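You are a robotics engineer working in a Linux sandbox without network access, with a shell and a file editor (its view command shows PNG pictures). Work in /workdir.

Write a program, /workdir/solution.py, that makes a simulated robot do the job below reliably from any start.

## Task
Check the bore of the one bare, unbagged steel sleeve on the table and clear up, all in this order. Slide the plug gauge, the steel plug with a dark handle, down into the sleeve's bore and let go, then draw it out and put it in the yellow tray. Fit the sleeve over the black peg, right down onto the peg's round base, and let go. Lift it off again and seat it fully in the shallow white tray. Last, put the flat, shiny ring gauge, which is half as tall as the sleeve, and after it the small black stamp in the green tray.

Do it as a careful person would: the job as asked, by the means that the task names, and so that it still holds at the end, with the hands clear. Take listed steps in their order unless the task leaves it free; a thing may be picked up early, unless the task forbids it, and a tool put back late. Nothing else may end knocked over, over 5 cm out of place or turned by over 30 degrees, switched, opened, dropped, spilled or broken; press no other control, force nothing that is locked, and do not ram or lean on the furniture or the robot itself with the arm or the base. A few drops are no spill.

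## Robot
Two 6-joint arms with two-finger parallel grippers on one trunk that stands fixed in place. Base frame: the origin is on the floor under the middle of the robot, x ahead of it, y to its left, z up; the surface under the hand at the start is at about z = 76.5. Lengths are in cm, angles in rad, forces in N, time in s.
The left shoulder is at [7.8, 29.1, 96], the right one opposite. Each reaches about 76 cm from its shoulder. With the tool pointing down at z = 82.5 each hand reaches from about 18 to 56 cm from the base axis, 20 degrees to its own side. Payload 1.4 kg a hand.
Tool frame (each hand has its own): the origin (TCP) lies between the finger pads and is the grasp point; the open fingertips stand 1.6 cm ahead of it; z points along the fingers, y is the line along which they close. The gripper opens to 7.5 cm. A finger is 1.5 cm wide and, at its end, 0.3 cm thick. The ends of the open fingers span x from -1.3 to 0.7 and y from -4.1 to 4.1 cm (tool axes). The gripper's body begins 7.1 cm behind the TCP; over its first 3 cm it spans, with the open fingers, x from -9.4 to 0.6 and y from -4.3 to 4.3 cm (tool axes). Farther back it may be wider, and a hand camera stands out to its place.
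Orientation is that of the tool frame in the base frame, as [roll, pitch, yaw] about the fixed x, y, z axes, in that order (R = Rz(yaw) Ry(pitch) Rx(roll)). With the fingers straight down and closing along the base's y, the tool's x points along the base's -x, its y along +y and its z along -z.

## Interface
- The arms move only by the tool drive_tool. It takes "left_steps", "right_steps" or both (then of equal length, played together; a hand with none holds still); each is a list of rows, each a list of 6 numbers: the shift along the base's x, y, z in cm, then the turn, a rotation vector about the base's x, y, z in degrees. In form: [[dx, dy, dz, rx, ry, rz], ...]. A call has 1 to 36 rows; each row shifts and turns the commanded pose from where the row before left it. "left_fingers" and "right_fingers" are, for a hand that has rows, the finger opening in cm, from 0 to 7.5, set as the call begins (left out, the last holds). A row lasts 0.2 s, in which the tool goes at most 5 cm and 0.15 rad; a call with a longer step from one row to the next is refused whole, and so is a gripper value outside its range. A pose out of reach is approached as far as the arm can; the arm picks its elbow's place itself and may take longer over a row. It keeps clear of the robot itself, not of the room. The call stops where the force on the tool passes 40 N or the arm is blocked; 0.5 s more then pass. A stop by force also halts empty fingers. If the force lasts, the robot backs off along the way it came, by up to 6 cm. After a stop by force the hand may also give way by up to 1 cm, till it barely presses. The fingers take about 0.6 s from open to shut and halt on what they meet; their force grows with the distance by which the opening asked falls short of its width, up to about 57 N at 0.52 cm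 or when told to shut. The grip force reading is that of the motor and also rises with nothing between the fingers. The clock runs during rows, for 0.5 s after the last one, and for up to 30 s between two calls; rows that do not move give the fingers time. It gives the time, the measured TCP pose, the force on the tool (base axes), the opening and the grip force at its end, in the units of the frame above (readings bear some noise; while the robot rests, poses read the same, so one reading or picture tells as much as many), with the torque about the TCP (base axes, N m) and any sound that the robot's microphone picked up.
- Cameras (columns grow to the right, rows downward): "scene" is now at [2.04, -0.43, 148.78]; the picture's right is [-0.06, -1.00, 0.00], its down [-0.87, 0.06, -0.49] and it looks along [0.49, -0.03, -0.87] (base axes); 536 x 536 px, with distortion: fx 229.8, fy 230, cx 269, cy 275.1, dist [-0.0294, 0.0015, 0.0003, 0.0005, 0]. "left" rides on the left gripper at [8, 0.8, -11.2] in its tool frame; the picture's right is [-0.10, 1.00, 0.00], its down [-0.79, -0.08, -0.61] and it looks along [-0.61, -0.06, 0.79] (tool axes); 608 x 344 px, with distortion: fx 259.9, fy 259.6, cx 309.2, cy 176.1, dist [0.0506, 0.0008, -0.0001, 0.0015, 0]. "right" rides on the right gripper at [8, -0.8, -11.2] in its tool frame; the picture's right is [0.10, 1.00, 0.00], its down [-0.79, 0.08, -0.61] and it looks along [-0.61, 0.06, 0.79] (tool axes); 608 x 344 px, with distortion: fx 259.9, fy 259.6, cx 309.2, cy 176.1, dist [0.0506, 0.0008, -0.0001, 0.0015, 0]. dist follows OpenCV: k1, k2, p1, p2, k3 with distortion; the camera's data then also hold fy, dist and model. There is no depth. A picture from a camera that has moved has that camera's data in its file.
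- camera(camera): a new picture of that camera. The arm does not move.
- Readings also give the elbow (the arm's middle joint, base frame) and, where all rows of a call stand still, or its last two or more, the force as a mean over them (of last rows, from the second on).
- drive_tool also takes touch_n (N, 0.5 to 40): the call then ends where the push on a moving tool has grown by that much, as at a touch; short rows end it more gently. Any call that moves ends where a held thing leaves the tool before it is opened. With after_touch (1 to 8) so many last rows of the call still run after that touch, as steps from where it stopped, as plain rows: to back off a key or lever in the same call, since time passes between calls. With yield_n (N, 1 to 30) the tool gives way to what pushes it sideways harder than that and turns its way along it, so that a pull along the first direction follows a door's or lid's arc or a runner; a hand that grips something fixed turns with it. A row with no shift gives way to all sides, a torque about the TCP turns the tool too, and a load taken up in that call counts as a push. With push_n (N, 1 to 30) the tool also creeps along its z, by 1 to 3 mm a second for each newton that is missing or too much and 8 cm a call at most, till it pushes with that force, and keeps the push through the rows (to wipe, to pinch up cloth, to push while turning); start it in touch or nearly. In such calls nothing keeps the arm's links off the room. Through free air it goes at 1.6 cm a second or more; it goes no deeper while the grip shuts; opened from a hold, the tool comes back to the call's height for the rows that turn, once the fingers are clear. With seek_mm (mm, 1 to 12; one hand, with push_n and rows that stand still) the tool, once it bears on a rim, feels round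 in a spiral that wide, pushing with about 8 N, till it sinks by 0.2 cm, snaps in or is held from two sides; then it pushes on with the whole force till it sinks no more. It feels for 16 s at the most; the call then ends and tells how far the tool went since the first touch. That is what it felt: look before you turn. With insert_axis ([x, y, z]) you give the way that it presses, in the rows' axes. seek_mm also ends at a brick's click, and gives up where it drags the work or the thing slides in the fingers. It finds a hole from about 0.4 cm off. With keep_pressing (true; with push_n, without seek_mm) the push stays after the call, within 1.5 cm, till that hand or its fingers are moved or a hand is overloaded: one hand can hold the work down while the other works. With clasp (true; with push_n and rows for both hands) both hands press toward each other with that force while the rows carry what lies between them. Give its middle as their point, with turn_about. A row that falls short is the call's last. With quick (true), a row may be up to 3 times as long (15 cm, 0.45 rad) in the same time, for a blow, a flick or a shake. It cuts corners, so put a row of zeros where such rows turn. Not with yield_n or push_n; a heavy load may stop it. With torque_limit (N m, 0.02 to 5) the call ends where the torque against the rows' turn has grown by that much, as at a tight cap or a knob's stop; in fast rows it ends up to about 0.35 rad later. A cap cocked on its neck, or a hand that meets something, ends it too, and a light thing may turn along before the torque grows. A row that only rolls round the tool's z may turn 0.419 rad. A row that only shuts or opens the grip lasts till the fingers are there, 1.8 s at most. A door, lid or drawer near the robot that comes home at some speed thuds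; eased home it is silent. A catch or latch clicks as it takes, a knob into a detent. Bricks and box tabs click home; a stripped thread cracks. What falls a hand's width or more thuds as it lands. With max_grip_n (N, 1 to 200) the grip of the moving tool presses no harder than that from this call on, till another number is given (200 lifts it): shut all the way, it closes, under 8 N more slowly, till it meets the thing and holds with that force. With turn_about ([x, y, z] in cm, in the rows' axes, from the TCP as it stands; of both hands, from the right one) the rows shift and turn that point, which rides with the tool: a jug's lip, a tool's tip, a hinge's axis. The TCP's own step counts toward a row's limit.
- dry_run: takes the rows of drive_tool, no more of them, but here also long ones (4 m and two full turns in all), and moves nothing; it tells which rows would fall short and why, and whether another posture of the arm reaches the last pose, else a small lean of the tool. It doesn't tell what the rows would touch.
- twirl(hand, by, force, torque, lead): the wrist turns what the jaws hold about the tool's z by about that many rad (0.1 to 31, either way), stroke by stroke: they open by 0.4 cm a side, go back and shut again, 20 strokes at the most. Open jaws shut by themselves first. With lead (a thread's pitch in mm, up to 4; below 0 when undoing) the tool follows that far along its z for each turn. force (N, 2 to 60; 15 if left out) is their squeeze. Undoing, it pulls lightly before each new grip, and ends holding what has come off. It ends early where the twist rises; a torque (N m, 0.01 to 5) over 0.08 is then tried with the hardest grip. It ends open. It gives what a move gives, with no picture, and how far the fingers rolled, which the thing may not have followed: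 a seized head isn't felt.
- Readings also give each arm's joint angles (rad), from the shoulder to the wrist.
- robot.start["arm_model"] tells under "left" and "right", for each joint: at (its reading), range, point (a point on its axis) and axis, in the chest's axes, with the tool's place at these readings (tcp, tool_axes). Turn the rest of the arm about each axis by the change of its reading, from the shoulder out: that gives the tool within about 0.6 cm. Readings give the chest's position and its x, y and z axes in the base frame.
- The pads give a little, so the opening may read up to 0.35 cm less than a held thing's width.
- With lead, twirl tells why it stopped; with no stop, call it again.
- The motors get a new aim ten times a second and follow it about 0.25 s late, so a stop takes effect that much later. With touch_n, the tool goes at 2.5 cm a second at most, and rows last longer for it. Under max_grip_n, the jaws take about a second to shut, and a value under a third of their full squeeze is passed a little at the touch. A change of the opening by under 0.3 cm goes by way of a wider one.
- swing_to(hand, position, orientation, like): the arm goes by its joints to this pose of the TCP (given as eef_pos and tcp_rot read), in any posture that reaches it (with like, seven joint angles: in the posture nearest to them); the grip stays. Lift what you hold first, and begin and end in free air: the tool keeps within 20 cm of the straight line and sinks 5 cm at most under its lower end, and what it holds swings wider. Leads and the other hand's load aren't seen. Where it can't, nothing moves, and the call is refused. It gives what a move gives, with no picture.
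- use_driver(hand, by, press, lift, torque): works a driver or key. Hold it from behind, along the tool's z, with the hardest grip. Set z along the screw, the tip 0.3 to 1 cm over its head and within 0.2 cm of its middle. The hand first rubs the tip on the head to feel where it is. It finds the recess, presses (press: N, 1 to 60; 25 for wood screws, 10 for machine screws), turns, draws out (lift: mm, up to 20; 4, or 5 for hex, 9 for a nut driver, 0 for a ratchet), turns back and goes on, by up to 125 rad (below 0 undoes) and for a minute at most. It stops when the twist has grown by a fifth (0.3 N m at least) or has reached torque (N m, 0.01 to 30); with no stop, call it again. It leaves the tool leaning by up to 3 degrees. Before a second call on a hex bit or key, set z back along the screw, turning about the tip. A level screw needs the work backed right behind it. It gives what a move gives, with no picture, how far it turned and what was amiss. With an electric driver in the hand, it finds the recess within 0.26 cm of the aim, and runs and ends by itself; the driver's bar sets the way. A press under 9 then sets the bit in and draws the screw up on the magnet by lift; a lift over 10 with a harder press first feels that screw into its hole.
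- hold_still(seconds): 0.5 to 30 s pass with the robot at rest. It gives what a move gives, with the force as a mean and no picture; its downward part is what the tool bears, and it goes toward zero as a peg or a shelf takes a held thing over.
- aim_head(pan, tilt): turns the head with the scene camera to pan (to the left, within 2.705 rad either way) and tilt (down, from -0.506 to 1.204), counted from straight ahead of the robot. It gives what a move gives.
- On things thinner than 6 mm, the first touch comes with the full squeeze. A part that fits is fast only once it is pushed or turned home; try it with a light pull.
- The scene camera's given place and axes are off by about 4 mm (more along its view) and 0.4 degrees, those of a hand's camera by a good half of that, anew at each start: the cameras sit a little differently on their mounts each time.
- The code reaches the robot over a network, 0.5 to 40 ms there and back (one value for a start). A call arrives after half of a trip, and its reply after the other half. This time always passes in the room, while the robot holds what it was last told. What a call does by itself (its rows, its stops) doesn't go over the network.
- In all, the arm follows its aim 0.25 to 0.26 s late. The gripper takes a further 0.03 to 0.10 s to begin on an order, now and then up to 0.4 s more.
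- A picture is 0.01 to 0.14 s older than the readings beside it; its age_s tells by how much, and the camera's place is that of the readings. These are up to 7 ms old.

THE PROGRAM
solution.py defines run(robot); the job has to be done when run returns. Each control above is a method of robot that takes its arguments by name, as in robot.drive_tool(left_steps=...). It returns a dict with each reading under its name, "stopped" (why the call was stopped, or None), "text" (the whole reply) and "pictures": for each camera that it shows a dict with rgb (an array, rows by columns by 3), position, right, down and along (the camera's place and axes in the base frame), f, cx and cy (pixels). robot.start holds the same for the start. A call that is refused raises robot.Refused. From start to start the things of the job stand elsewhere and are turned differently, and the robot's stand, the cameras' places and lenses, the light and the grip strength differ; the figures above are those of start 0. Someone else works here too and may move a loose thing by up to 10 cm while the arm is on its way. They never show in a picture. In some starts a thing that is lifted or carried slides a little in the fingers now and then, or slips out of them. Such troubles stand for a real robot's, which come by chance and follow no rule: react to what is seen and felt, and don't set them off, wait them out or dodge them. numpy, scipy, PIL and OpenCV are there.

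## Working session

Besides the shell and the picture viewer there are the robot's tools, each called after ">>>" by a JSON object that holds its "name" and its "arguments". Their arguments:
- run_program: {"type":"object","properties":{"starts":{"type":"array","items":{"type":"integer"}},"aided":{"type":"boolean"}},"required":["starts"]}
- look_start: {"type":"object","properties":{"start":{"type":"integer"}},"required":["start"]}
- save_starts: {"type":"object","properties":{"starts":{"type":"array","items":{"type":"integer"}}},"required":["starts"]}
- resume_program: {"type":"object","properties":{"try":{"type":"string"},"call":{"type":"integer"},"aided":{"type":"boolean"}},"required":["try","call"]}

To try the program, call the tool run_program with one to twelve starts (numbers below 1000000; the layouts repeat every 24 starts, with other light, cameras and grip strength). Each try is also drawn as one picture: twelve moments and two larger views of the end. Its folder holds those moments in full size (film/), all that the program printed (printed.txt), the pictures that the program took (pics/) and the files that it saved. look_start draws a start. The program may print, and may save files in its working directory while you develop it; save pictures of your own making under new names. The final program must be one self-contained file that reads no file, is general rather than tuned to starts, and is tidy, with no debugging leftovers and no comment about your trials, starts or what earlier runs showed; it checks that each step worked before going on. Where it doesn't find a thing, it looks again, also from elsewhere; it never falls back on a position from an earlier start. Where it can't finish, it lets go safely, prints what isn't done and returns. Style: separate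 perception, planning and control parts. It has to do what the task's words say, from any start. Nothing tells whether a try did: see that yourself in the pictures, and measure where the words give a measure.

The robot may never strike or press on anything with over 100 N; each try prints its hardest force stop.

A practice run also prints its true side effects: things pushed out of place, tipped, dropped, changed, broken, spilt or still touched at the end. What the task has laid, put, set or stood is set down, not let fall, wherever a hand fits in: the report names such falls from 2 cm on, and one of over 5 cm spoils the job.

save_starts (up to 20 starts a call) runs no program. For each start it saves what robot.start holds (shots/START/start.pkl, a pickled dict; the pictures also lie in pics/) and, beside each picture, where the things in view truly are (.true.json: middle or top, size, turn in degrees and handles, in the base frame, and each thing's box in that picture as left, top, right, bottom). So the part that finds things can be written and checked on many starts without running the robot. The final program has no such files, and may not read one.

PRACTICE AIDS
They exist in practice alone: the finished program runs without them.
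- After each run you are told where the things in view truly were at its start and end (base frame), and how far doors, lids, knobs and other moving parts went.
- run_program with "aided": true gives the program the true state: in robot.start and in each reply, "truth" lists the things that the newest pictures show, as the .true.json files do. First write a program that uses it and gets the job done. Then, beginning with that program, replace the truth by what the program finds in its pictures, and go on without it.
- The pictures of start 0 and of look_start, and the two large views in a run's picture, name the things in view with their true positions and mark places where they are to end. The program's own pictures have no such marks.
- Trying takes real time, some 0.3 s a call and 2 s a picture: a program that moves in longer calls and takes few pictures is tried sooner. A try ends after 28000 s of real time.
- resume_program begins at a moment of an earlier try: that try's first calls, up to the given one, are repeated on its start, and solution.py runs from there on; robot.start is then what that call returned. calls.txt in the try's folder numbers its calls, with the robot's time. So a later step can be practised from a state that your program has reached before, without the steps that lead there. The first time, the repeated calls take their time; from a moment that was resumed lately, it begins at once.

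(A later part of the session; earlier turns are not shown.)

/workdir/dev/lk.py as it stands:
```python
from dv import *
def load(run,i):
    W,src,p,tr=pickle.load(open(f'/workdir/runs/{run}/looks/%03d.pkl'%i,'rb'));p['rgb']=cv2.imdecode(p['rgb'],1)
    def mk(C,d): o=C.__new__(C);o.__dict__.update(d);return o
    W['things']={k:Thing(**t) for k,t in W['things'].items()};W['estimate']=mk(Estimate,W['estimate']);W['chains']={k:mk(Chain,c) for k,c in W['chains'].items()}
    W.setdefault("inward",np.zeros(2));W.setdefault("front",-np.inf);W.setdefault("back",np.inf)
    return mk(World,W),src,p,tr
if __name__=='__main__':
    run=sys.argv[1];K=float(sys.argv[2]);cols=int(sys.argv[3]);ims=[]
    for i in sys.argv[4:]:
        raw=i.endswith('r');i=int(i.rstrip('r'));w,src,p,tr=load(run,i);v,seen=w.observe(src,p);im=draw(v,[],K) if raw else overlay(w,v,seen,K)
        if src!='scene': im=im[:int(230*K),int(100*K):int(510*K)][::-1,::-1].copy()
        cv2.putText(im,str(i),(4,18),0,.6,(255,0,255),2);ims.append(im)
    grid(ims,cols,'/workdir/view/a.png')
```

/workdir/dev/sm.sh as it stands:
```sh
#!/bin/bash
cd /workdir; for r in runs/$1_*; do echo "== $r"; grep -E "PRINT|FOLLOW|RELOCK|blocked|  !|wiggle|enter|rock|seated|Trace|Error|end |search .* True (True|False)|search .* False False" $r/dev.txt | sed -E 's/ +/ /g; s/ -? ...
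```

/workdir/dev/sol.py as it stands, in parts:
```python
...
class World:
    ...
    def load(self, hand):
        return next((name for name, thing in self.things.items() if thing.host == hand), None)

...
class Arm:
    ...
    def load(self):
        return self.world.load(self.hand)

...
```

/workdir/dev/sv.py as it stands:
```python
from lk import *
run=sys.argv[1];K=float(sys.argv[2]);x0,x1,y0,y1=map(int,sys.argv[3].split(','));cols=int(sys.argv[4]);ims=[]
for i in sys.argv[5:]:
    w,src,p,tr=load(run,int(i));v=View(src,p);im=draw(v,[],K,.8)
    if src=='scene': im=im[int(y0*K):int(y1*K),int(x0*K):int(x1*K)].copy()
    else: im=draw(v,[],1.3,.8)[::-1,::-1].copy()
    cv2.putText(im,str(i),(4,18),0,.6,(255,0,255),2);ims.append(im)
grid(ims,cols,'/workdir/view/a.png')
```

>>> {"name": "run_program", "arguments": {"starts": [9,33,35,39,20,47,24,25], "aided": true}}

```text
start 9: the program ran to its end; ended at 317 s after 192 calls; force stops 0; side effects: none; picture: runs/015_start9/film.png
truly, at the start (base frame, cm): plug gauge middle [40.2, -20.8, 82.0], turned 78.0 degrees; sleeve's bore top [38.8, -8.3, 76.5], turned -141.0 degrees; yellow sample tray top [58.0, -25.0, 76.7], turned 90.0 degrees; bare steel sleeve middle [38.8, -8.3, 78.2], turned -141.0 degrees; base of the gauge peg top [56.0, -8.0, 77.6], turned 90.0 degrees; white to-measure tray top [67.0, -6.5, 76.8], turned 90.0 degrees; 30 mm ring gauge middle [47.3, 33.4, 77.4], turned 96.0 degrees; green bore-ok tray top [59.1, 20.7, 76.7], turned 88.0 degrees; pre-inked inspection stamp middle [43.9, 9.5, 79.9], turned 134.0 degrees; yellow sample tray middle [58.0, -25.0, 78.2], turned 90.0 degrees; black bore gauge peg middle [56.0, -8.0, 79.4], turned 90.0 degrees;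 bagged steel sleeve middle [75.3, -34.5, 78.3], turned 34.0 degrees; bagged steel sleeve middle [74.0, -42.5, 78.3], turned 53.0 degrees; white to-measure tray middle [67.0, -6.5, 77.5], turned 90.0 degrees; bagged steel sleeve middle [76.3, -26.5, 78.3], turned 112.0 degrees; green bore-ok tray middle [59.1, 20.7, 78.2], turned 88.0 degrees
truly, at the end (base frame, cm): plug gauge middle [58.0, -29.6, 82.4], turned 63.0 degrees; sleeve's bore top [67.3, -10.2, 76.9], turned -124.0 degrees; yellow sample tray top [58.0, -25.0, 76.7], turned 90.0 degrees; bare steel sleeve middle [67.3, -10.2, 78.6], turned -124.0 degrees; base of the gauge peg top [55.9, -8.0, 77.6], turned 91.0 degrees; white to-measure tray top [67.0, -6.5, 76.8], turned 90.0 degrees; 30 mm ring gauge middle [59.2, 24.0, 77.8], turned 94.0 degrees; green bore-ok tray top [59.1, 20.7, 76.7], turned 88.0 degrees; pre-inked inspection stamp middle [59.0, 16.1, 80.3], turned 178.0 degrees

start 33: the program ran to its end; ended at 358 s after 209 calls; force stops 0; side effects: none; picture: runs/015_start33/film.png
truly, at the start (base frame, cm): plug gauge middle [40.2, -20.8, 82.0], turned 78.0 degrees; sleeve's bore top [38.8, -8.3, 76.5], turned -141.0 degrees; yellow sample tray top [58.0, -25.0, 76.7], turned 90.0 degrees; bare steel sleeve middle [38.8, -8.3, 78.2], turned -141.0 degrees; base of the gauge peg top [56.0, -8.0, 77.6], turned 90.0 degrees; white to-measure tray top [67.0, -6.5, 76.8], turned 90.0 degrees; 30 mm ring gauge middle [47.3, 33.4, 77.4], turned 96.0 degrees; green bore-ok tray top [59.1, 20.7, 76.7], turned 88.0 degrees; pre-inked inspection stamp middle [43.9, 9.5, 79.9], turned 134.0 degrees; lid middle [55.0, -72.0, 101.3], turned 90.0 degrees; green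 water bottle middle [55.0, -72.0, 89.1], turned 90.0 degrees; green bore-ok tray middle [59.1, 20.7, 78.2], turned 88.0 degrees; black bore gauge peg middle [56.0, -8.0, 79.4], turned 90.0 degrees
truly, at the end (base frame, cm): plug gauge middle [58.0, -29.6, 82.4], turned 63.0 degrees; sleeve's bore top [67.1, -10.5, 76.9], turned -123.0 degrees; yellow sample tray top [58.0, -25.0, 76.7], turned 90.0 degrees; bare steel sleeve middle [67.1, -10.5, 78.6], turned -123.0 degrees; base of the gauge peg top [55.7, -8.0, 77.6], turned 80.0 degrees; white to-measure tray top [67.0, -6.5, 76.8], turned 90.0 degrees; 30 mm ring gauge middle [58.9, 17.5, 77.8], turned 79.0 degrees; green bore-ok tray top [59.1, 20.7, 76.7], turned 88.0 degrees; pre-inked inspection stamp middle [58.4, 25.2, 80.3], turned 177.0 degrees; lid middle [55.0, -72.0, 101.3], turned 90.0 degrees

start 35: the program ran to its end; ended at 304 s after 181 calls; force stops 0; side effects: none; picture: runs/015_start35/film.png
truly, at the start (base frame, cm): plug gauge middle [46.8, -24.7, 82.0], turned -78.0 degrees; sleeve's bore top [43.5, -1.4, 76.5], turned -83.0 degrees; yellow sample tray top [58.0, -25.0, 76.7], turned 90.0 degrees; bare steel sleeve middle [43.5, -1.4, 78.2], turned -83.0 degrees; base of the gauge peg top [56.0, -8.0, 77.6], turned 90.0 degrees; white to-measure tray top [67.0, -6.5, 76.8], turned 90.0 degrees; 30 mm ring gauge middle [44.7, 31.0, 77.4], turned -110.0 degrees; green bore-ok tray top [59.0, 22.0, 76.7], turned 90.0 degrees; pre-inked inspection stamp middle [51.9, 4.1, 79.9], turned 53.0 degrees; lid middle [55.0, -72.0, 101.3], turned 90.0 degrees; green water bottle middle [55.0, -72.0, 89.1], turned 90.0 degrees; black bore gauge peg middle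 [56.0, -8.0, 79.4], turned 90.0 degrees; green bore-ok tray middle [59.0, 22.0, 78.2], turned 90.0 degrees
truly, at the end (base frame, cm): plug gauge middle [57.9, -29.6, 82.4], turned -84.0 degrees; sleeve's bore top [67.3, -10.5, 76.9], turned -76.0 degrees; yellow sample tray top [58.0, -25.0, 76.7], turned 90.0 degrees; bare steel sleeve middle [67.3, -10.5, 78.6], turned -76.0 degrees; base of the gauge peg top [56.0, -8.0, 77.6], turned 90.0 degrees; white to-measure tray top [67.0, -6.5, 76.8], turned 90.0 degrees; 30 mm ring gauge middle [59.1, 18.7, 77.8], turned -118.0 degrees; green bore-ok tray top [59.0, 22.0, 76.7], turned 90.0 degrees; pre-inked inspection stamp middle [59.0, 26.8, 80.3], turned 37.0 degrees; lid middle [55.0, -72.0, 101.3], turned 90.0 degrees

start 39: the program ran to its end; ended at 311 s after 187 calls; force stops 0; side effects: none; picture: runs/015_start39/film.png
truly, at the start (base frame, cm): plug gauge middle [43.3, -24.9, 82.0], turned 64.0 degrees; sleeve's bore top [42.9, 4.3, 76.5], turned -33.0 degrees; yellow sample tray top [54.9, -22.7, 76.7], turned 99.0 degrees; bare steel sleeve middle [42.9, 4.3, 78.2], turned -33.0 degrees; base of the gauge peg top [56.0, -3.0, 77.6], turned 90.0 degrees; white to-measure tray top [67.0, -1.5, 76.8], turned 90.0 degrees; 30 mm ring gauge middle [46.5, 33.5, 77.4], turned -175.0 degrees; green bore-ok tray top [60.1, 19.5, 76.7], turned 95.0 degrees; pre-inked inspection stamp middle [37.9, 25.7, 79.9], turned 97.0 degrees; lid middle [55.0, -67.0, 101.3], turned 90.0 degrees; green water bottle middle [55.0, -67.0, 89.1], turned 90.0 degrees; green bore-ok tray middle [60.1, 19.5, 78.2], turned 95.0 degrees; black bore gauge peg middle [56.0, -3.0, 79.4], turned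 90.0 degrees; yellow sample tray middle [54.9, -22.7, 78.2], turned 99.0 degrees
truly, at the end (base frame, cm): plug gauge middle [55.5, -25.6, 82.4], turned 65.0 degrees; sleeve's bore top [67.1, -5.4, 76.9], turned -63.0 degrees; yellow sample tray top [54.9, -22.7, 76.7], turned 99.0 degrees; bare steel sleeve middle [67.1, -5.4, 78.6], turned -63.0 degrees; base of the gauge peg top [56.0, -3.0, 77.6], turned 90.0 degrees; white to-measure tray top [67.0, -1.5, 76.8], turned 90.0 degrees; 30 mm ring gauge middle [59.9, 22.7, 77.8], turned -162.0 degrees; green bore-ok tray top [60.1, 19.6, 76.7], turned 95.0 degrees; pre-inked inspection stamp middle [60.7, 15.1, 80.3], turned -175.0 degrees; lid middle [55.0, -67.0, 101.3], turned 90.0 degrees

start 20: the program ran to its end; ended at 253 s after 127 calls; force stops 0; side effects: none; picture: runs/015_start20/film.png
truly, at the start (base frame, cm): plug gauge middle [39.2, -26.3, 82.0], turned -66.0 degrees; sleeve's bore top [35.6, 1.4, 76.5], turned 33.0 degrees; yellow sample tray top [52.5, -30.0, 76.7], turned -109.0 degrees; bare steel sleeve middle [35.6, 1.4, 78.2], turned 33.0 degrees; base of the gauge peg top [51.0, -8.0, 77.6], turned 90.0 degrees; white to-measure tray top [62.0, -6.5, 76.8], turned 90.0 degrees; 30 mm ring gauge middle [44.0, 34.2, 77.4], turned 137.0 degrees; green bore-ok tray top [53.5, 18.2, 76.7], turned -96.0 degrees; pre-inked inspection stamp middle [40.1, 23.1, 79.9], turned 126.0 degrees; yellow sample tray middle [52.5, -30.0, 78.2], turned -109.0 degrees; black bore gauge peg middle [51.0, -8.0, 79.4], turned 90.0 degrees; green bore-ok tray middle [53.5, 18.2, 78.2], turned -96.0 degrees; white to-measure tray middle [62.0, -6.5, 77.5], turned 90.0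 degrees; bagged steel sleeve middle [70.3, -34.5, 78.3], turned 34.0 degrees; bagged steel sleeve middle [69.0, -42.5, 78.3], turned 53.0 degrees; bagged steel sleeve middle [71.3, -26.5, 78.3], turned 112.0 degrees
truly, at the end (base frame, cm): plug gauge middle [38.1, 4.1, 81.5], turned -31.0 degrees; sleeve's bore top [35.9, 1.0, 76.5], turned 39.0 degrees; yellow sample tray top [52.5, -30.0, 76.7], turned -109.0 degrees; bare steel sleeve middle [35.9, 1.0, 78.2], turned 39.0 degrees; base of the gauge peg top [51.0, -8.0, 77.6], turned 90.0 degrees; white to-measure tray top [62.0, -6.5, 76.8], turned 90.0 degrees; 30 mm ring gauge middle [44.0, 34.2, 77.4], turned 137.0 degrees; green bore-ok tray top [53.5, 18.2, 76.7], turned -96.0 degrees; pre-inked inspection stamp middle [40.1, 23.1, 79.9], turned 126.0 degrees; lid middle [50.0, -72.0, 101.3], turned 90.0 degrees; green water bottle middle [50.0, -72.0, 89.1], turned 90.0 degrees
Trying to put the plug gauge in the yellow tray: the plug has slipped out of the fingers.
Trying to put the plug gauge in the yellow tray: cannot find the plug.
Not done: put the plug gauge in the yellow tray.
Not done: fit the sleeve over the peg.
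Not done: seat the sleeve in the white tray.
Not done: put the ring gauge in the green tray.
Not done: put the stamp in the green tray.

start 47: the program ran to its end; ended at 321 s after 187 calls; force stops 0; side effects: none; picture: runs/015_start47/film.png
truly, at the start (base frame, cm): plug gauge middle [34.7, -18.0, 82.0], turned -29.0 degrees; sleeve's bore top [29.4, -6.0, 76.5], turned -47.0 degrees; yellow sample tray top [44.0, -36.9, 76.7], turned -150.0 degrees; bare steel sleeve middle [29.4, -6.0, 78.2], turned -47.0 degrees; base of the gauge peg top [46.0, -8.0, 77.6], turned 90.0 degrees; white to-measure tray top [57.0, -6.5, 76.8], turned 90.0 degrees; 30 mm ring gauge middle [35.2, 30.9, 77.4], turned -121.0 degrees; green bore-ok tray top [47.1, 22.1, 76.7], turned -88.0 degrees; pre-inked inspection stamp middle [28.7, 8.3, 79.9], turned -91.0 degrees; black bore gauge peg middle [46.0, -8.0, 79.4], turned 90.0 degrees; green bore-ok tray middle [47.1, 22.1, 78.2], turned -88.0 degrees; yellow sample tray middle [44.0, -36.9, 78.2], turned -150.0 degrees; white to-measure tray middle [57.0, -6.5, 77.5], turned 90.0 degrees
truly, at the end (base frame, cm): plug gauge middle [48.0, -34.7, 82.4], turned -58.0 degrees; sleeve's bore top [57.7, -9.0, 76.9], turned -67.0 degrees; yellow sample tray top [44.0, -36.9, 76.7], turned -150.0 degrees; bare steel sleeve middle [57.7, -9.0, 78.6], turned -67.0 degrees; base of the gauge peg top [46.0, -8.0, 77.6], turned 90.0 degrees; white to-measure tray top [57.0, -6.5, 76.8], turned 90.0 degrees; 30 mm ring gauge middle [47.5, 25.2, 77.8], turned -120.0 degrees; green bore-ok tray top [47.1, 22.1, 76.7], turned -88.0 degrees; pre-inked inspection stamp middle [47.0, 17.5, 80.3], turned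 2.0 degrees; lid middle [45.0, -72.0, 101.3], turned 90.0 degrees; green water bottle middle [45.0, -72.0, 89.1], turned 90.0 degrees; yellow sample tray middle [44.0, -36.9, 78.2], turned -150.0 degrees

start 24: the program ran to its end; ended at 323 s after 192 calls; force stops 0; side effects: none; picture: runs/015_start24/film.png
truly, at the start (base frame, cm): plug gauge middle [36.2, -22.4, 82.0], turned 127.0 degrees; sleeve's bore top [28.7, -12.0, 76.5], turned 18.0 degrees; yellow sample tray top [50.2, -27.7, 76.7], turned 79.0 degrees; bare steel sleeve middle [28.7, -12.0, 78.2], turned 18.0 degrees; base of the gauge peg top [46.0, -8.0, 77.6], turned 90.0 degrees; white to-measure tray top [57.0, -6.5, 76.8], turned 90.0 degrees; 30 mm ring gauge middle [35.5, 33.3, 77.4], turned 36.0 degrees; green bore-ok tray top [49.0, 22.0, 76.7], turned 90.0 degrees; pre-inked inspection stamp middle [37.9, 13.8, 79.9], turned 27.0 degrees; lid middle [45.0, -72.0, 101.3], turned 90.0 degrees; green bore-ok tray middle [49.0, 22.0, 78.2], turned 90.0 degrees; green water bottle middle [45.0, -72.0, 89.1], turned 90.0 degrees; yellow sample tray middle [50.2, -27.7, 78.2], turned 79.0 degrees; black bore gauge peg middle [46.0, -8.0, 79.4], turned 90.0 degrees; bagged steel sleeve middle [64.0, -42.5, 78.3], turned 53.0 degrees
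truly, at the end (base frame, cm): plug gauge middle [49.4, -32.1, 82.4], turned 102.0 degrees; sleeve's bore top [57.5, -8.9, 76.9], turned -12.0 degrees; yellow sample tray top [50.2, -27.7, 76.7], turned 79.0 degrees; bare steel sleeve middle [57.5, -8.9, 78.6], turned -12.0 degrees; base of the gauge peg top [46.0, -8.0, 77.6], turned 90.0 degrees; white to-measure tray top [57.0, -6.5, 76.8], turned 90.0 degrees; 30 mm ring gauge middle [49.6, 25.2, 77.8], turned 14.0 degrees; green bore-ok tray top [49.0, 22.0, 76.7], turned 90.0 degrees; pre-inked inspection stamp middle [48.8, 17.4, 80.3], turned 0.0 degrees; lid middle [45.0, -72.0, 101.3], turned 90.0 degrees; green water bottle middle [45.0, -72.0, 89.1], turned 90.0 degrees
Trying to put the ring gauge in the green tray: the ring has been moved.

start 25: the program ran to its end; ended at 308 s after 183 calls; force stops 0; side effects: none; picture: runs/015_start25/film.png
truly, at the start (base frame, cm): plug gauge middle [36.7, -19.1, 82.0], turned -178.0 degrees; sleeve's bore top [29.6, 1.0, 76.5], turned 20.0 degrees; yellow sample tray top [48.0, -25.0, 76.7], turned 90.0 degrees; bare steel sleeve middle [29.6, 1.0, 78.2], turned 20.0 degrees; base of the gauge peg top [46.0, -8.0, 77.6], turned 90.0 degrees; white to-measure tray top [57.0, -6.5, 76.8], turned 90.0 degrees; 30 mm ring gauge middle [37.0, 39.0, 77.4], turned 86.0 degrees; pre-inked inspection stamp middle [48.6, 8.1, 79.9], turned 154.0 degrees; lid middle [45.0, -72.0, 101.3], turned 90.0 degrees; green water bottle middle [45.0, -72.0, 89.1], turned 90.0 degrees; green bore-ok tray middle [48.3, 22.3, 78.2], turned -89.0 degrees; black bore gauge peg middle [46.0, -8.0, 79.4], turned 90.0 degrees; yellow sample tray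 middle [48.0, -25.0, 78.2], turned 90.0 degrees; bagged steel sleeve middle [64.0, -42.5, 78.3], turned 53.0 degrees; white to-measure tray middle [57.0, -6.5, 77.5], turned 90.0 degrees
truly, at the end (base frame, cm): plug gauge middle [47.9, -29.5, 82.4], turned 170.0 degrees; sleeve's bore top [57.5, -9.1, 76.9], turned -8.0 degrees; yellow sample tray top [48.0, -25.0, 76.7], turned 90.0 degrees; bare steel sleeve middle [57.5, -9.1, 78.6], turned -8.0 degrees; base of the gauge peg top [46.0, -8.0, 77.6], turned 90.0 degrees; white to-measure tray top [57.0, -6.5, 76.8], turned 90.0 degrees; 30 mm ring gauge middle [48.7, 25.5, 77.8], turned 65.0 degrees; green bore-ok tray top [48.3, 22.3, 76.7], turned -89.0 degrees; pre-inked inspection stamp middle [48.1, 17.9, 80.3], turned -178.0 degrees; lid middle [45.0, -72.0, 101.3], turned 90.0 degrees; green water bottle middle [45.0, -72.0, 89.1], turned 90.0 degrees
```

```bash
cd /workdir; dev/sm.sh 015 12; sed -n 1,200p runs/015_start20/dev.txt | grep -n "" | sed -n 30,75p | cut -c1-200
```

```text
== runs/015_start20
e2.23 r1.22 w0.01 s0.05 [46] F:plug 0.26 0.55 [0.6 0.01 1.79 0. 0. 0. ] 
[47] PRINT Trying to put the plug gauge in the yellow tray: the plug has slipped out of the fingers.
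[49] S:plug- [50] S:plug- [52] S:plug- [55] S:plug- [56] S:plug- [57] S:plug- [60] S:plug- [61] S:plug- [62] S:plug- [65] S:plug- [66] S:plug- [67] S:plug- [70] S:plug- [71] S:plug- [72] S:plug- [75] S:plug- [76] S:plug- [77] S:plug- [80] S:plug- [81] S:plug- [82] S:plug- [85] S:plug- [86] S:plug- [87] S:plug- [90] S:plug- [93] S:plug- [94] S:plug- [94] S:sleeve- [95] S:plug- [95] S:sleeve- [98] S:plug- [99] S:plug- [100] S:plug- [103] S:plug- [104] S:plug- [104] S:sleeve- [105] S:plug- [108] S:plug- [109] S:plug- [110] S:plug- [113] S:plug- [114] S:plug- [115] S:plug- [118] S:plug- [119] S:plug- [120] S:plug- [123] S:plug- [124] S:plug- [125] S:plug- 
[125] PRINT Trying to put the plug gauge in the yellow tray: cannot find the plug.
[127] PRINT Not done: put the plug gauge in the yellow tray.
[127] PRINT Not done: fit the sleeve over the peg.
[127] PRINT Not done: seat the sleeve in the white tray.
[127] PRINT Not done: put the ring gauge in the green tray.
[127] PRINT Not done: put the stamp in the green tray.
[127] end 379.41 72.30
== runs/015_start24
e1.28 w0.68 w0.11 s0.12 [34] F:plug 0.51 0.57 [ 0.01 0.13] s-0.02 e3.64 w0.93 w-0.01 [86] F:sleeve 0.43 0.60 [-0.06 0.03 0.07 0. 0.02 -0.05] s-0.05 s0.18 
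[129] RELOCK 0.33 0.35
[129] PRINT Trying to put the ring gauge in the green tray: the ring has been moved.
[132] S:ring+ s-0.06 s-0.08 
[192] end 484.14 87.16
== runs/015_start25
e2.37 r1.62 w0.57 w0.14 s0.14 s0.09 e3.91 w0.32 w-0.03 s0.04 s0.16 s-0.02 s-0.20 
[183] end 455.30 74.12
== runs/015_start33
e2.06 r1.15 w0.94 w0.13 s0.12 s-0.04 e3.78 w1.33 w-0.10 s-0.08 s-0.17 s-0.04 [194] F:stamp 0.58 0.74 [-0.23 0.04 0.56 -0.01 -0.05 0.01] s-0.01 
[209] end 529.50 73.81
== runs/015_start35
e2.19 r0.92 w0.78 [28] F:sleeve 0.48 0.53 [-0.04 -0.04] w0.01 s0.07 s-0.05 e3.80 w0.06 s0.08 [121] F:sleeve 0.45 0.57 [-0.06 -0.13 0.05 -0.01 0.03 -0. ] s0.06 [144] F:ring 0.05 0.76 [ 0.14 -0.02 0.33 -0. -0.02 0. ] s-0.03 s-0.02 
[181] end 438.70 71.57
== runs/015_start39
e2.17 r0.87 w0.00 s0.13 s0.03 e3.89 w0.13 s-0.07 [100] F:sleeve 0.41 0.46 [ 0.57 0.22] [112] F:sleeve 0.46 0.60 [ 0.26 -0.05 -0.29 -0. 0. 0. ] s0.00 s-0.01 s-0.01 
[187] end 466.32 71.27
== runs/015_start47
e2.19 r1.37 w0.44 w0.13 s0.15 s0.06 e3.88 w0.34 w-0.05 s0.07 s0.17 s-0.03 s-0.11 
[187] end 464.59 78.89
== runs/015_start9
e1.42 w0.93 w0.08 s0.12 s-0.09 e3.70 w2.49 w0.42 w-0.18 s-0.09 s0.07 s-0.04 s-0.06 
[192] end 480.69 73.44
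30:[16] lift [-0.09 -0.06  5.52 -0.   -0.   -0.  ] [4.29]
31:[17] look 8 right d0.14/0.4 peg 0.58/1.0[0.4 0.4 0.0] yel 0.48/0.5 gre 0.37/0.5 plu 0.53/0.6[0.3 0.4 0.1 t0/1]
32:[17] seat 0.25 [0. 0. 0.] 0.00
33:[19] look 9 right d0.45/0.8 peg 0.53/1.0[0.4 0.4 0.0] whi 0.65/0.5 sle 0.51/0.6[0.3 0.4 0.0] plu 0.43/0.6[0.3 0.4 0.2 t0/0]
34:[21]   reach 1.19->0.13 (tol 0.15) in 2
35:[22] look 10 right d0.04/0.3 peg 0.55/0.8[0.4 0.4 0.0] whi 0.67/0.5 sle 0.47/0.6[0.3 0.4 0.0] plu 0.42/0.6[0.3 0.4 0.1 t0/0]
36:[23]   reach 0.77->0.11 (tol 0.12) in 1
37:[24] look 11 right d0.11/0.3 peg 0.54/0.7[0.4 0.4 0.0] whi 0.67/0.5 sle 0.53/0.6[0.3 0.4 0.0] plu 0.49/0.6[0.3 0.4 0.1 t0/0]
38:[25] enter 2.23 [ 0.01  0.1  -2.23  0.01 -0.    0.  ]
39:[26] rock 1.22 [-0.17  0.2  -1.22  0.02  0.01  0.  ]
40:[27] wiggle 0.01 [-0.12  0.02 -0.01  0.01 -0.    0.  ]
41:[29] look 12 right d0.06/0.3 peg 0.51/0.6[0.4 0.4 0.0] whi 0.67/0.4 sle 0.52/0.6[0.3 0.4 0.0] plu 0.50/0.4[0.3 0.5 0.0 t0/1]
42:[29] seated 0.05
43:[31]   fingers right 5.14 -> 5.13 0.00 t 64.80
44:[34] look 13 right d0.29/1.0 peg 0.55/1.0[0.4 0.5 0.0] gre 0.33/0.4 whi 0.58/0.6 sle 0.51/0.7[0.2 0.2 0.0] plu 0.54/0.8[0.2 0.3 -0.0]
45:[35] look 14 scene d0.00/0.0 yel? -0.05/0.3 gre 0.61/0.6 sta 0.62/1.0[0.5 0.6 -0.0] rin 0.67/1.0[0.5 0.7 -0.0] sle 0.25/0.6[0.4 0.4 0.0] plu 0.51/0.6[0.4 0.5 -0.0]
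46:[35] plan plug yellow tray right pitch 10 heading 52 w 2.10
47:[37] look 15 right d0.12/0.4 peg 0.55/1.0[0.5 0.7 0.0] gre 0.35/0.6 whi 0.62/0.6 sle 0.56/0.7[0.4 0.4 0.0] plu 0.55/0.8[0.4 0.5 -0.0]
48:[37] plan plug yellow tray right pitch 10 heading 52 w 2.10
49:[38]   reach 3.64->0.12 (tol 0.20) in 1
50:[39] look 16 right d0.05/0.3 peg 0.54/0.8[0.5 0.7 0.0] gre? 0.03/0.3 whi 0.67/0.5 sle 0.56/0.7[0.4 0.5 0.0] plu 0.55/0.8[0.4 0.5 -0.0]
51:[40]   reach 1.93->0.06 (tol 0.20) in 1
52:[41] look 17 right d0.12/0.2 peg 0.49/0.6[0.5 0.7 0.0] whi 0.63/0.4 sle 0.52/0.6[0.4 0.5 0.0] plu 0.49/0.8[0.4 0.6 -0.0]
53:[42]   fingers right 0.00 -> 2.14 55.70 t 82.60
54:[43] draw 1.21 1.94
55:[44] draw 2.42 2.58
56:[45] lift [-0.02 -0.02  5.65  0.   -0.    0.  ] [4.14]
57:[46] FOLLOW plug 0.26 0.55 [0.6  0.01 1.79 0.   0.   0.  ]
58:[46] look 18 right d0.14/0.2 peg 0.53/1.0[0.5 0.7 0.0] whi 0.68/0.5 sle 0.47/0.6[0.4 0.5 0.0] plu 0.54/0.8[0.5 0.6 0.0 t1/1]
59:[46] seat 0.00 [-1.5  0.   0.4] 0.00
60:[47] PRINT Trying to put the plug gauge in the yellow tray: the plug has slipped out of the fingers.
61:[48]   fingers right 3.00 -> 2.99 0.00 t 91.40
62:[49] look 19 right d0.12/0.3 peg 0.52/0.8[0.6 0.6 0.0] gre 0.47/0.7 whi 0.62/0.7 sta 0.47/0.5[0.4 0.6 -0.0] sle 0.50/0.9[0.5 0.5 0.0] plu? 0.11/0.8[-1.6 -2.6 0.5 t68/0]
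63:[49] finds plug [(0.36, [39.0, 5.4, 76.5]), (0.19, [40.4, 7.3, 76.5])]
64:[49] search plug True False
65:[50] look 20 scene d0.00/0.0 gre 0.55/0.7 sta 0.63/1.0[0.5 0.6 -0.0] rin 0.68/1.0[0.6 0.7 -0.0] sle? 0.18/1.0[0.6 0.5 0.0] plu? 0.01/1.0[-1.6 -2.6 0.5 t68/0]
66:[50] finds sleeve [(0.33, [38.0, 21.6, 76.5]), (0.22, [33.9, 1.0, 76.5])]
67:[50] search sleeve False True
68:[50] finds plug [(0.25, [37.9, 21.6, 76.5]), (0.21, [34.6, 3.5, 76.5])]
69:[50] search plug False False
70:[52] look 21 scene d0.00/0.0 peg 0.53/1.0 yel 0.52/1.0 gre 0.59/1.0 whi 0.61/1.0 sta 0.70/0.5[0.5 0.6 -0.0] rin 0.68/1.0[0.6 0.7 -0.0] sle 0.43/0.7[2.2 20.7 0.0] plu? 0.01/1.0[-1.6 -2.6 0.5 t68/0]
71:[52] finds plug [(0.25, [38.0, 21.7, 76.5]), (0.22, [33.1, -0.3, 76.5])]
72:[52] search plug False False
73:[55] look 22 scene d0.00/0.0 peg 0.53/1.0 yel 0.53/1.0 gre 0.60/1.0 whi 0.61/1.0 sta 0.70/0.5[0.5 0.6 -0.0] rin 0.68/1.0[0.6 0.7 -0.0] sle 0.40/0.7[2.3 20.7 0.0] plu? 0.01/1.0[-1.6 -2.6 0.5 t68/0]
74:[55] finds plug [(0.25, [38.1, 21.7, 76.5]), (0.18, [34.5, 3.5, 76.5])]
75:[55] search plug False False
```

View /workdir/runs/015_start20/film.png

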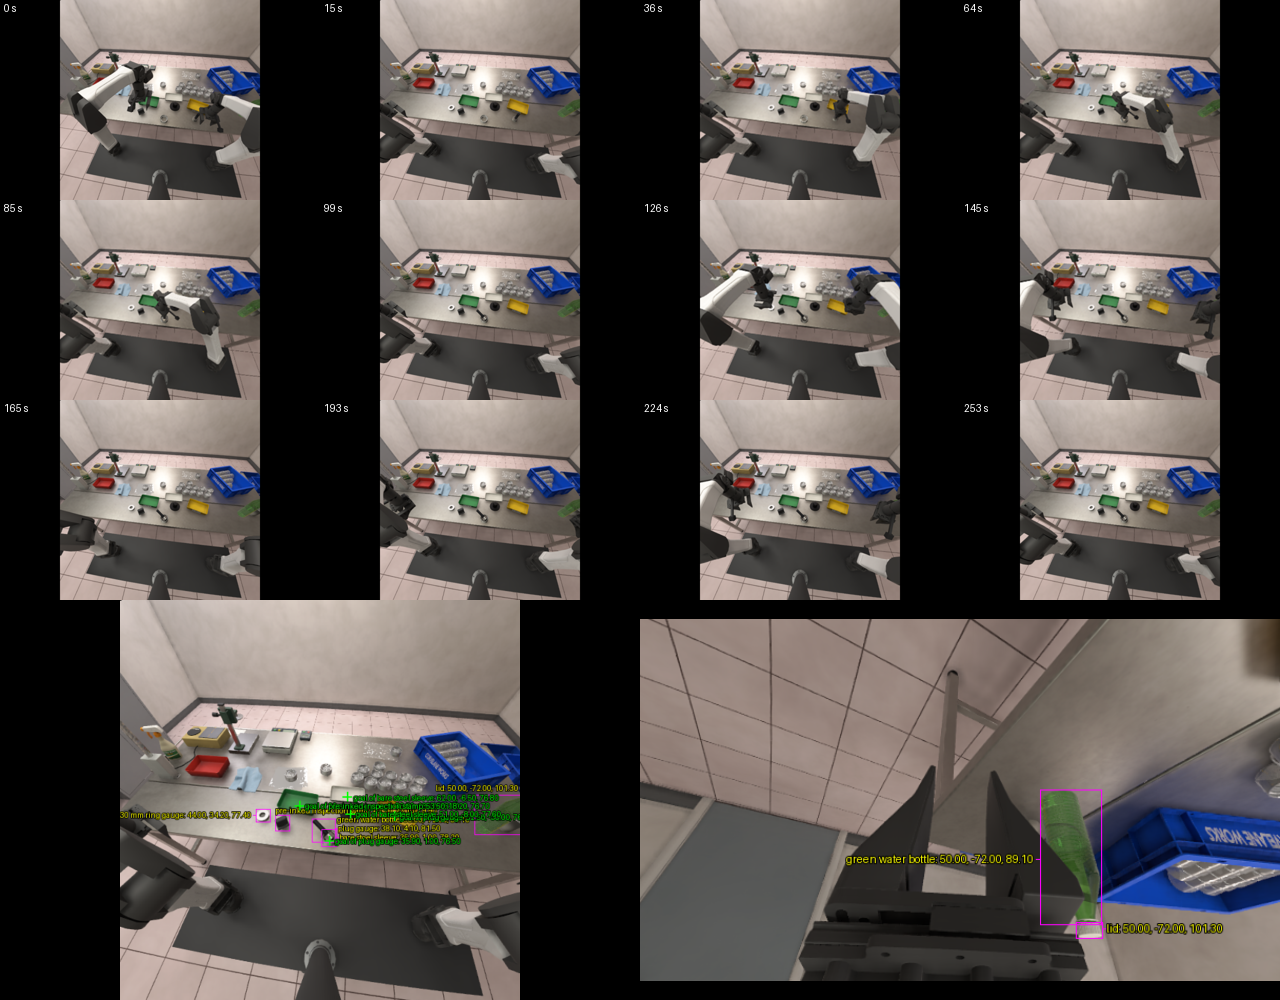

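```bash
cd /workdir/dev; python sv.py 015_start20 1.5 100,510,0,260 2 18 19; python - <<'EOF'
import pickle,numpy as np
L=pickle.load(open('/workdir/runs/015_start20/moves.pkl','rb'))
for c,n,k,o in L:
    if 41<=c<=49: print(c,n,len(k.get('right_steps',[])),o['clock'],o['right_eef_pos'],o['right_opening'],o['right_gripper_force'],o['stopped'],[l for l in o['text'].split('\n') if not l.startswith(('clock','left','right','chest','head'))])
EOF
```

```text
42 drive_tool 2 82.6 [35.77, 1.62, 82.61] 2.14 55.7 None []
43 drive_tool 7 84.5 [36.12, 1.94, 84.57] 2.14 56.4 None []
44 drive_tool 3 85.6 [36.15, 1.9, 85.21] 2.14 56.4 None []
45 drive_tool 8 87.8 [35.72, 1.57, 88.27] 2.14 55.8 None []
47 drive_tool 4 90.3 [36.01, 1.77, 94.53] 0.0 43.0 None []
48 drive_tool 2 91.4 [36.0, 1.75, 94.81] 2.99 0.0 None []
```

View /workdir/view/a.png

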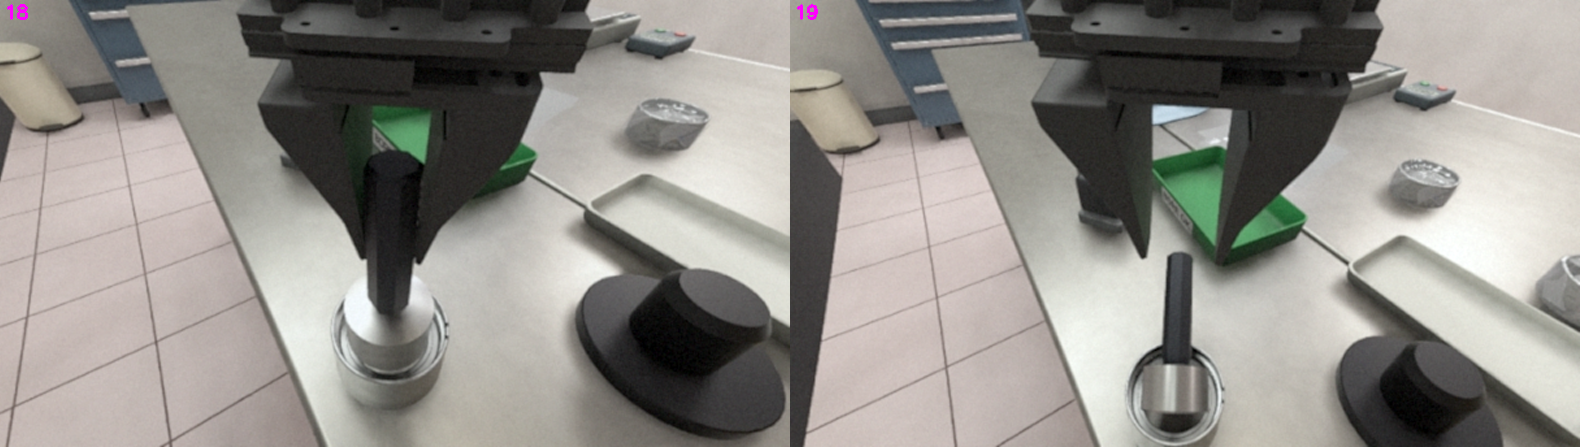

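```bash
cd /workdir; grep -n -B8 -A10 "FOLLOW plug" runs/014_start20/dev.txt | cut -c1-190 | head -60; grep -l "slipped" runs/*/dev.txt; grep -h "FOLLOW" runs/01[2-5]*/dev.txt | grep -E "\[.* .* .* .* .* .*\]" | awk '{print}' | cut -c1-100 | head -50
```

```text
23-[8] plan plug sleeve right pitch 5 heading 7 w 2.10
24-[9]   fingers right 5.10 -> 5.10 0.00 t 27.90
25-[10]   reach 3.45->0.13 (tol 0.20) in 1
26-[11] look 6 right d0.07/0.2 peg 0.65/0.5[0.5 0.3 -0.0] yel 0.48/0.6 gre 0.36/0.5 plu 0.47/1.0[0.3 0.3 -0.0]
27-[12]   reach 1.99->0.06 (tol 0.20) in 1
28-[13] look 7 right d0.06/0.1 peg 0.66/0.5[0.4 0.3 0.0] yel 0.44/0.4 gre 0.33/0.3 plu 0.50/1.0[0.3 0.3 -0.0]
29-[14]   fingers right 0.00 -> 2.14 55.40 t 34.50
30-[16] lift [ 0.09  0.    6.17 -0.   -0.01 -0.  ] [4.31]
31:[17] FOLLOW plug 0.06 0.32 [ 1.32 -0.22  4.01  0.02  0.17 -0.02]
32-[17] look 8 right d0.13/0.2 peg 0.57/1.0[0.4 0.4 0.0] yel 0.50/0.6 gre 0.37/0.5 plu 0.34/0.9[0.2 0.3 1.2 t0/9]
33:[20] FOLLOW plug 0.36 0.49 [-0.7   0.1   1.2  -0.02 -0.14  0.  ]
34-[20] look 9 right d0.47/0.9 peg 0.54/0.8[0.4 0.4 0.0] gre 0.34/0.6 whi 0.65/0.6 sta 0.47/0.5[0.3 0.5 -0.0] sle 0.62/0.6[0.3 0.4 0.0] plu 0.50/0.9[0.3 0.2 0.3 t8/9]
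35-[23] look 10 right d0.42/0.3 peg 0.60/0.5[0.3 0.4 0.0] yel 0.47/1.0 gre 0.48/0.9 sta 0.63/1.0[0.4 0.5 -0.0] sle 0.49/0.6[0.3 0.4 0.0] plu 0.47/0.9[0.2 0.4 0.2 t0/0]
36-[24]   reach 1.40->0.10 (tol 0.15) in 1
37-[25] look 11 right d0.10/0.2 peg 0.64/0.4[0.3 0.3 0.0] yel 0.47/1.0 gre 0.48/0.9 sta 0.66/0.9[0.4 0.5 -0.0] sle 0.44/0.6[0.3 0.3 0.0] plu 0.51/0.9[0.3 0.4 0.1 t0/0]
38-[26]   reach 0.79->0.07 (tol 0.12) in 1
39-[27] look 12 right d0.05/0.1 peg 0.65/0.4[0.3 0.3 0.0] yel 0.45/0.9 gre 0.47/0.9 sta 0.64/0.8[0.4 0.5 -0.0] sle 0.45/0.7[0.3 0.3 0.0] plu 0.52/0.9[0.2 0.4 0.2 t0/0]
40-[28] enter 2.23 [ 0.09 -0.11 -2.23 -0.01  0.   -0.  ]
41-[29] rock 2.21 [-0.01 -0.18 -2.21 -0.    0.    0.  ]
42-[30]   reach 0.46->0.11 (tol 0.12) in 1
43-[31] look 13 right d0.07/0.0 peg 0.65/0.4[0.3 0.3 0.0] yel 0.46/0.9 gre 0.48/0.9 sta 0.66/0.8[0.4 0.5 -0.0] sle 0.41/0.6[0.3 0.3 0.0] plu 0.49/0.9[0.1 0.4 0.2 t0/0]
--
72-[63] look 26 right d0.11/0.5 peg 0.54/1.0[0.2 0.4 0.0] whi 0.67/0.5 sle 0.51/0.7[0.2 0.4 -0.0] plu 0.51/0.8[0.3 0.5 -0.1]
73-[64]   reach 1.99->0.08 (tol 0.20) in 1
74-[65] look 27 right d0.12/0.3 peg 0.53/0.7[0.2 0.4 0.0] whi 0.70/0.4 sle 0.52/0.6[0.3 0.4 0.0] plu 0.45/0.8[0.3 0.4 -0.0]
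75-[66]   fingers right 0.00 -> 2.14 55.60 t 138.00
76-[67] draw 1.21 1.09
77-[68] draw 2.42 2.14
78-[69] lift [ 0.04 -0.01  5.47 -0.    0.    0.  ] [4.54]
79-[70] look 28 right d0.10/0.2 peg 0.52/1.0[0.2 0.4 0.0] whi 0.65/0.6 sta 0.52/0.7[0.4 0.6 -0.0] sle 0.49/0.7[0.3 0.4 0.0] plu 0.36/0.6[0.3 0.4 0.1 t0/0]
80:[74] FOLLOW plug 0.30 0.56 [ 0.11  0.01  0.35  0.   -0.    0.01]
81-[74] look 29 right d0.30/0.4 peg 0.56/0.6[0.3 0.4 0.0] yel 0.69/0.7 whi 0.61/0.9 plu 0.55/0.7[-0.0 0.3 0.2 t0/1]
82-[75]   reach 1.04->0.15 (tol 0.25) in 1
83-[76] look 30 right d0.08/0.1 peg 0.57/0.5[0.3 0.4 0.0] yel 0.70/0.7 whi 0.62/0.9 plu 0.62/0.7[0.1 0.2 0.2 t1/0]
84-[77]   reach 1.77->0.18 (tol 0.25) in 1
85-[78] look 31 right d0.09/0.3 peg 0.50/0.4[0.3 0.4 0.0] yel 0.68/0.6 whi 0.64/0.8 plu 0.61/0.7[-0.0 0.3 0.2 t1/0]
86-[79] down 0.14 [-0.07 -0.08 -0.14 -0.    0.01 -0.  ]
87-[81] look 32 right d0.08/0.2 peg 0.46/0.3[0.3 0.4 0.0] yel 0.70/0.7 whi 0.64/0.8 plu 0.60/0.7[0.0 0.3 0.2 t1/1]
88-[81] seated 0.15
89-[83]   fingers right 5.14 -> 5.13 0.00 t 164.60
90-[86] look 33 right d0.17/0.2 peg 0.64/0.8[0.3 0.4 0.0] yel 0.71/0.7 whi 0.58/1.0 plu 0.61/1.0[0.1 0.2 -0.0]
runs/012_start18/dev.txt
runs/015_start20/dev.txt
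[113] FOLLOW white tray 0.51 0.59 [ 0.59  0.01  0.    0.    0.   -0.01]
[115] FOLLOW sleeve 0.40 0.46 [ 0.18  0.26 -0.    0.    0.    0.  ]
[174] FOLLOW sleeve 0.41 0.55 [0.29 0.24 0.   0.   0.   0.  ]
[187] FOLLOW stamp 0.42 0.56 [-0.3  -0.09  0.14  0.01 -0.05 -0.  ]
[97] FOLLOW sleeve 0.38 0.50 [ 0.51  0.13 -0.    0.    0.    0.  ]
[108] FOLLOW sleeve 0.45 0.59 [ 0.23 -0.07 -0.15 -0.01 -0.02 -0.02]
[139] FOLLOW sleeve 0.54 0.60 [-0.24 -0.05 -0.    0.    0.    0.  ]
[151] FOLLOW sleeve 0.51 0.56 [-0.23  0.03 -0.    0.    0.    0.  ]
[160] FOLLOW plug 0.27 0.58 [ 0.49 -0.51 -0.    0.    0.    0.  ]
[170] FOLLOW sleeve 0.50 0.58 [ 0.1  -0.12  0.    0.    0.    0.  ]
[17] FOLLOW plug 0.06 0.32 [ 1.32 -0.22  4.01  0.02  0.17 -0.02]
[20] FOLLOW plug 0.36 0.49 [-0.7   0.1   1.2  -0.02 -0.14  0.  ]
[35] FOLLOW sleeve 0.38 0.46 [-0.08 -0.    0.    0.    0.    0.  ]
[74] FOLLOW plug 0.30 0.56 [ 0.11  0.01  0.35  0.   -0.    0.01]
[136] FOLLOW sleeve 0.41 0.56 [ 0.12  0.03  0.19  0.    0.06 -0.  ]
[166] FOLLOW sleeve 0.49 0.55 [-0.12  0.28  0.    0.    0.    0.  ]
[178] FOLLOW sleeve 0.41 0.48 [ 0.02  0.19 -0.    0.    0.    0.  ]
[181] FOLLOW sleeve 0.39 0.46 [-0.55 -0.43  0.    0.    0.    0.  ]
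[197] FOLLOW ring 0.73 0.81 [ 0.03  0.12 -0.    0.    0.    0.  ]
[205] FOLLOW sleeve 0.41 0.48 [ 0.42  0.29 -0.    0.    0.    0.  ]
[95] FOLLOW white tray 0.54 0.59 [-0.03  0.05  0.    0.    0.    0.01]
[124] FOLLOW white tray 0.44 0.57 [-0.29  0.05 -0.    0.    0.    0.  ]
[136] FOLLOW sleeve 0.35 0.48 [0.92 0.09 0.   0.   0.   0.  ]
[140] FOLLOW sleeve 0.45 0.51 [0.5  0.04 0.   0.   0.   0.  ]
[186] FOLLOW sleeve 0.33 0.45 [ 0.23 -0.19  0.    0.    0.    0.  ]
[18] FOLLOW yellow tray 0.35 0.41 [ 0.91 -1.62 -0.    0.    0.    0.01]
[138] FOLLOW sleeve 0.43 0.55 [-0.25 -0.01  0.    0.    0.    0.  ]
[169] FOLLOW sleeve 0.38 0.53 [ 0.2  -0.07  0.    0.    0.    0.  ]
[175] FOLLOW sleeve 0.46 0.57 [ 0.17 -0.09 -0.    0.    0.    0.  ]
[158] FOLLOW sleeve 0.45 0.54 [ 0.55  0.29 -0.    0.    0.    0.  ]
[161] FOLLOW stamp 0.46 0.63 [ 0.3   0.46  0.    0.    0.   -0.03]
[171] FOLLOW green tray 0.46 0.55 [ 0.79  0.84 -0.    0.    0.   -0.01]
[173] FOLLOW white tray 0.35 0.53 [ 0.6   0.59 -0.    0.    0.   -0.02]
[173] FOLLOW sleeve 0.40 0.51 [-0.6 -0.5  0.   0.   0.   0. ]
[98] FOLLOW sleeve 0.54 0.63 [ 0.08 -0.01 -0.    0.    0.    0.  ]
[105] FOLLOW sleeve 0.49 0.55 [0.33 0.14 0.   0.   0.   0.  ]
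[46] FOLLOW plug 0.26 0.55 [0.6  0.01 1.79 0.   0.   0.  ]
[34] FOLLOW plug 0.51 0.57 [ 0.01  0.13 -0.    0.    0.    0.  ]
[86] FOLLOW sleeve 0.43 0.60 [-0.06  0.03  0.07  0.    0.02 -0.05]
[194] FOLLOW stamp 0.58 0.74 [-0.23  0.04  0.56 -0.01 -0.05  0.01]
[28] FOLLOW sleeve 0.48 0.53 [-0.04 -0.04 -0.    0.    0.    0.  ]
[121] FOLLOW sleeve 0.45 0.57 [-0.06 -0.13  0.05 -0.01  0.03 -0.  ]
[144] FOLLOW ring 0.05 0.76 [ 0.14 -0.02  0.33 -0.   -0.02  0.  ]
[100] FOLLOW sleeve 0.41 0.46 [ 0.57  0.22 -0.    0.    0.    0.  ]
[112] FOLLOW sleeve 0.46 0.60 [ 0.26 -0.05 -0.29 -0.    0.    0.  ]
```

```bash
cd /workdir/dev; cat dv.py; cat sv.py; python - <<'EOF'
from lk import *
w,src,p,tr=load('015_start20',19)
print(tr['plug']); print(tr['sleeve'])
print(np.degrees(w.chains['right'].ranges))
EOF
```

```text
import sys;sys.path.insert(0,'/workdir/dev')
import pickle,json,time,numpy as np,cv2
from sol import *
import sol
np.set_printoptions(suppress=True,linewidth=220,precision=2)
NAMES={'bare steel sleeve':'sleeve','plug gauge':'plug','black bore gauge peg':'peg','30 mm ring gauge':'ring','pre-inked inspection stamp':'stamp','yellow sample tray':'yellow tray','green bore-ok tray':'green tray','white to-measure tray':'white tray'}
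def truth(things,out=None):
    out={} if out is None else out
    for x in things:
        if x['name'] in NAMES and 'centre' in x: out[NAMES[x['name']]]=standing(x['centre'][0],x['centre'][1],x['yaw']*DEG,x['foot_top_z'][0])
    return out
def tool_of(o,h): return pose(o[h+'_eef_pos'],Rotation.from_euler('xyz',o[h+'_tcp_rot']).as_matrix())
def draw(view,items,K=2,g=.7):
    im=(255*(view.lens['rgb'][:,:,::-1]/255)**g).astype(np.uint8);im=cv2.resize(im,None,fx=K,fy=K,interpolation=cv2.INTER_CUBIC)
    for c,T,col in items:
        for u in view.project(apply(T,c.points)):
            cv2.circle(im,tuple(np.round(((u+.5)*K-.5)*8).astype(int)),7,col,-1,cv2.LINE_AA,3)
    return im
def overlay(w,view,seen,K=1.4):
    items=[(w.contour(view,n,None),w.place(n),(0,0,255) if n in seen else (255,255,0)) for n in w.things];h=view.source
    if h in HANDS and not w.load(h):
        for side,so in FINGERS.items():
            T=w.tool(h)@pose([0,side*w.opening[h]/2,0]);c=contour_of(view,so,(),T);items.append((c.only(c.points[:,2]>-2),T,(0,255,0)))
    return draw(view,items,K)
def grid(ims,cols,out):
    H=max(i.shape[0] for i in ims);W=max(i.shape[1] for i in ims)
    ims=[cv2.copyMakeBorder(i,0,H-i.shape[0],0,W-i.shape[1],0) for i in ims]
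    while len(ims)%cols: ims.append(ims[0]*0)
    cv2.imwrite(out,np.vstack([np.hstack(ims[i:i+cols]) for i in range(0,len(ims),cols)]))
from lk import *
run=sys.argv[1];K=float(sys.argv[2]);x0,x1,y0,y1=map(int,sys.argv[3].split(','));cols=int(sys.argv[4]);ims=[]
for i in sys.argv[5:]:
    w,src,p,tr=load(run,int(i));v=View(src,p);im=draw(v,[],K,.8)
    if src=='scene': im=im[int(y0*K):int(y1*K),int(x0*K):int(x1*K)].copy()
    else: im=draw(v,[],1.3,.8)[::-1,::-1].copy()
    cv2.putText(im,str(i),(4,18),0,.6,(255,0,255),2);ims.append(im)
grid(ims,cols,'/workdir/view/a.png')
{'name': 'plug gauge', 'centre': [38.1, 4.1, 81.5], 'size': [4.6, 4.6, 11.0], 'yaw': -31.0, 'tilt': 68, 'foot_top_z': [76.9, 86.0]}
{'name': 'bare steel sleeve', 'centre': [35.9, 1.0, 78.2], 'size': [6.8, 6.8, 3.5], 'yaw': 39.0, 'tilt': 0, 'foot_top_z': [76.5, 80.0]}
[[-148.  173.]
 [ -88.  118.]
 [   2.  175.]
 [ -88.   88.]
 [   2.  178.]
 [-118.  118.]]
```

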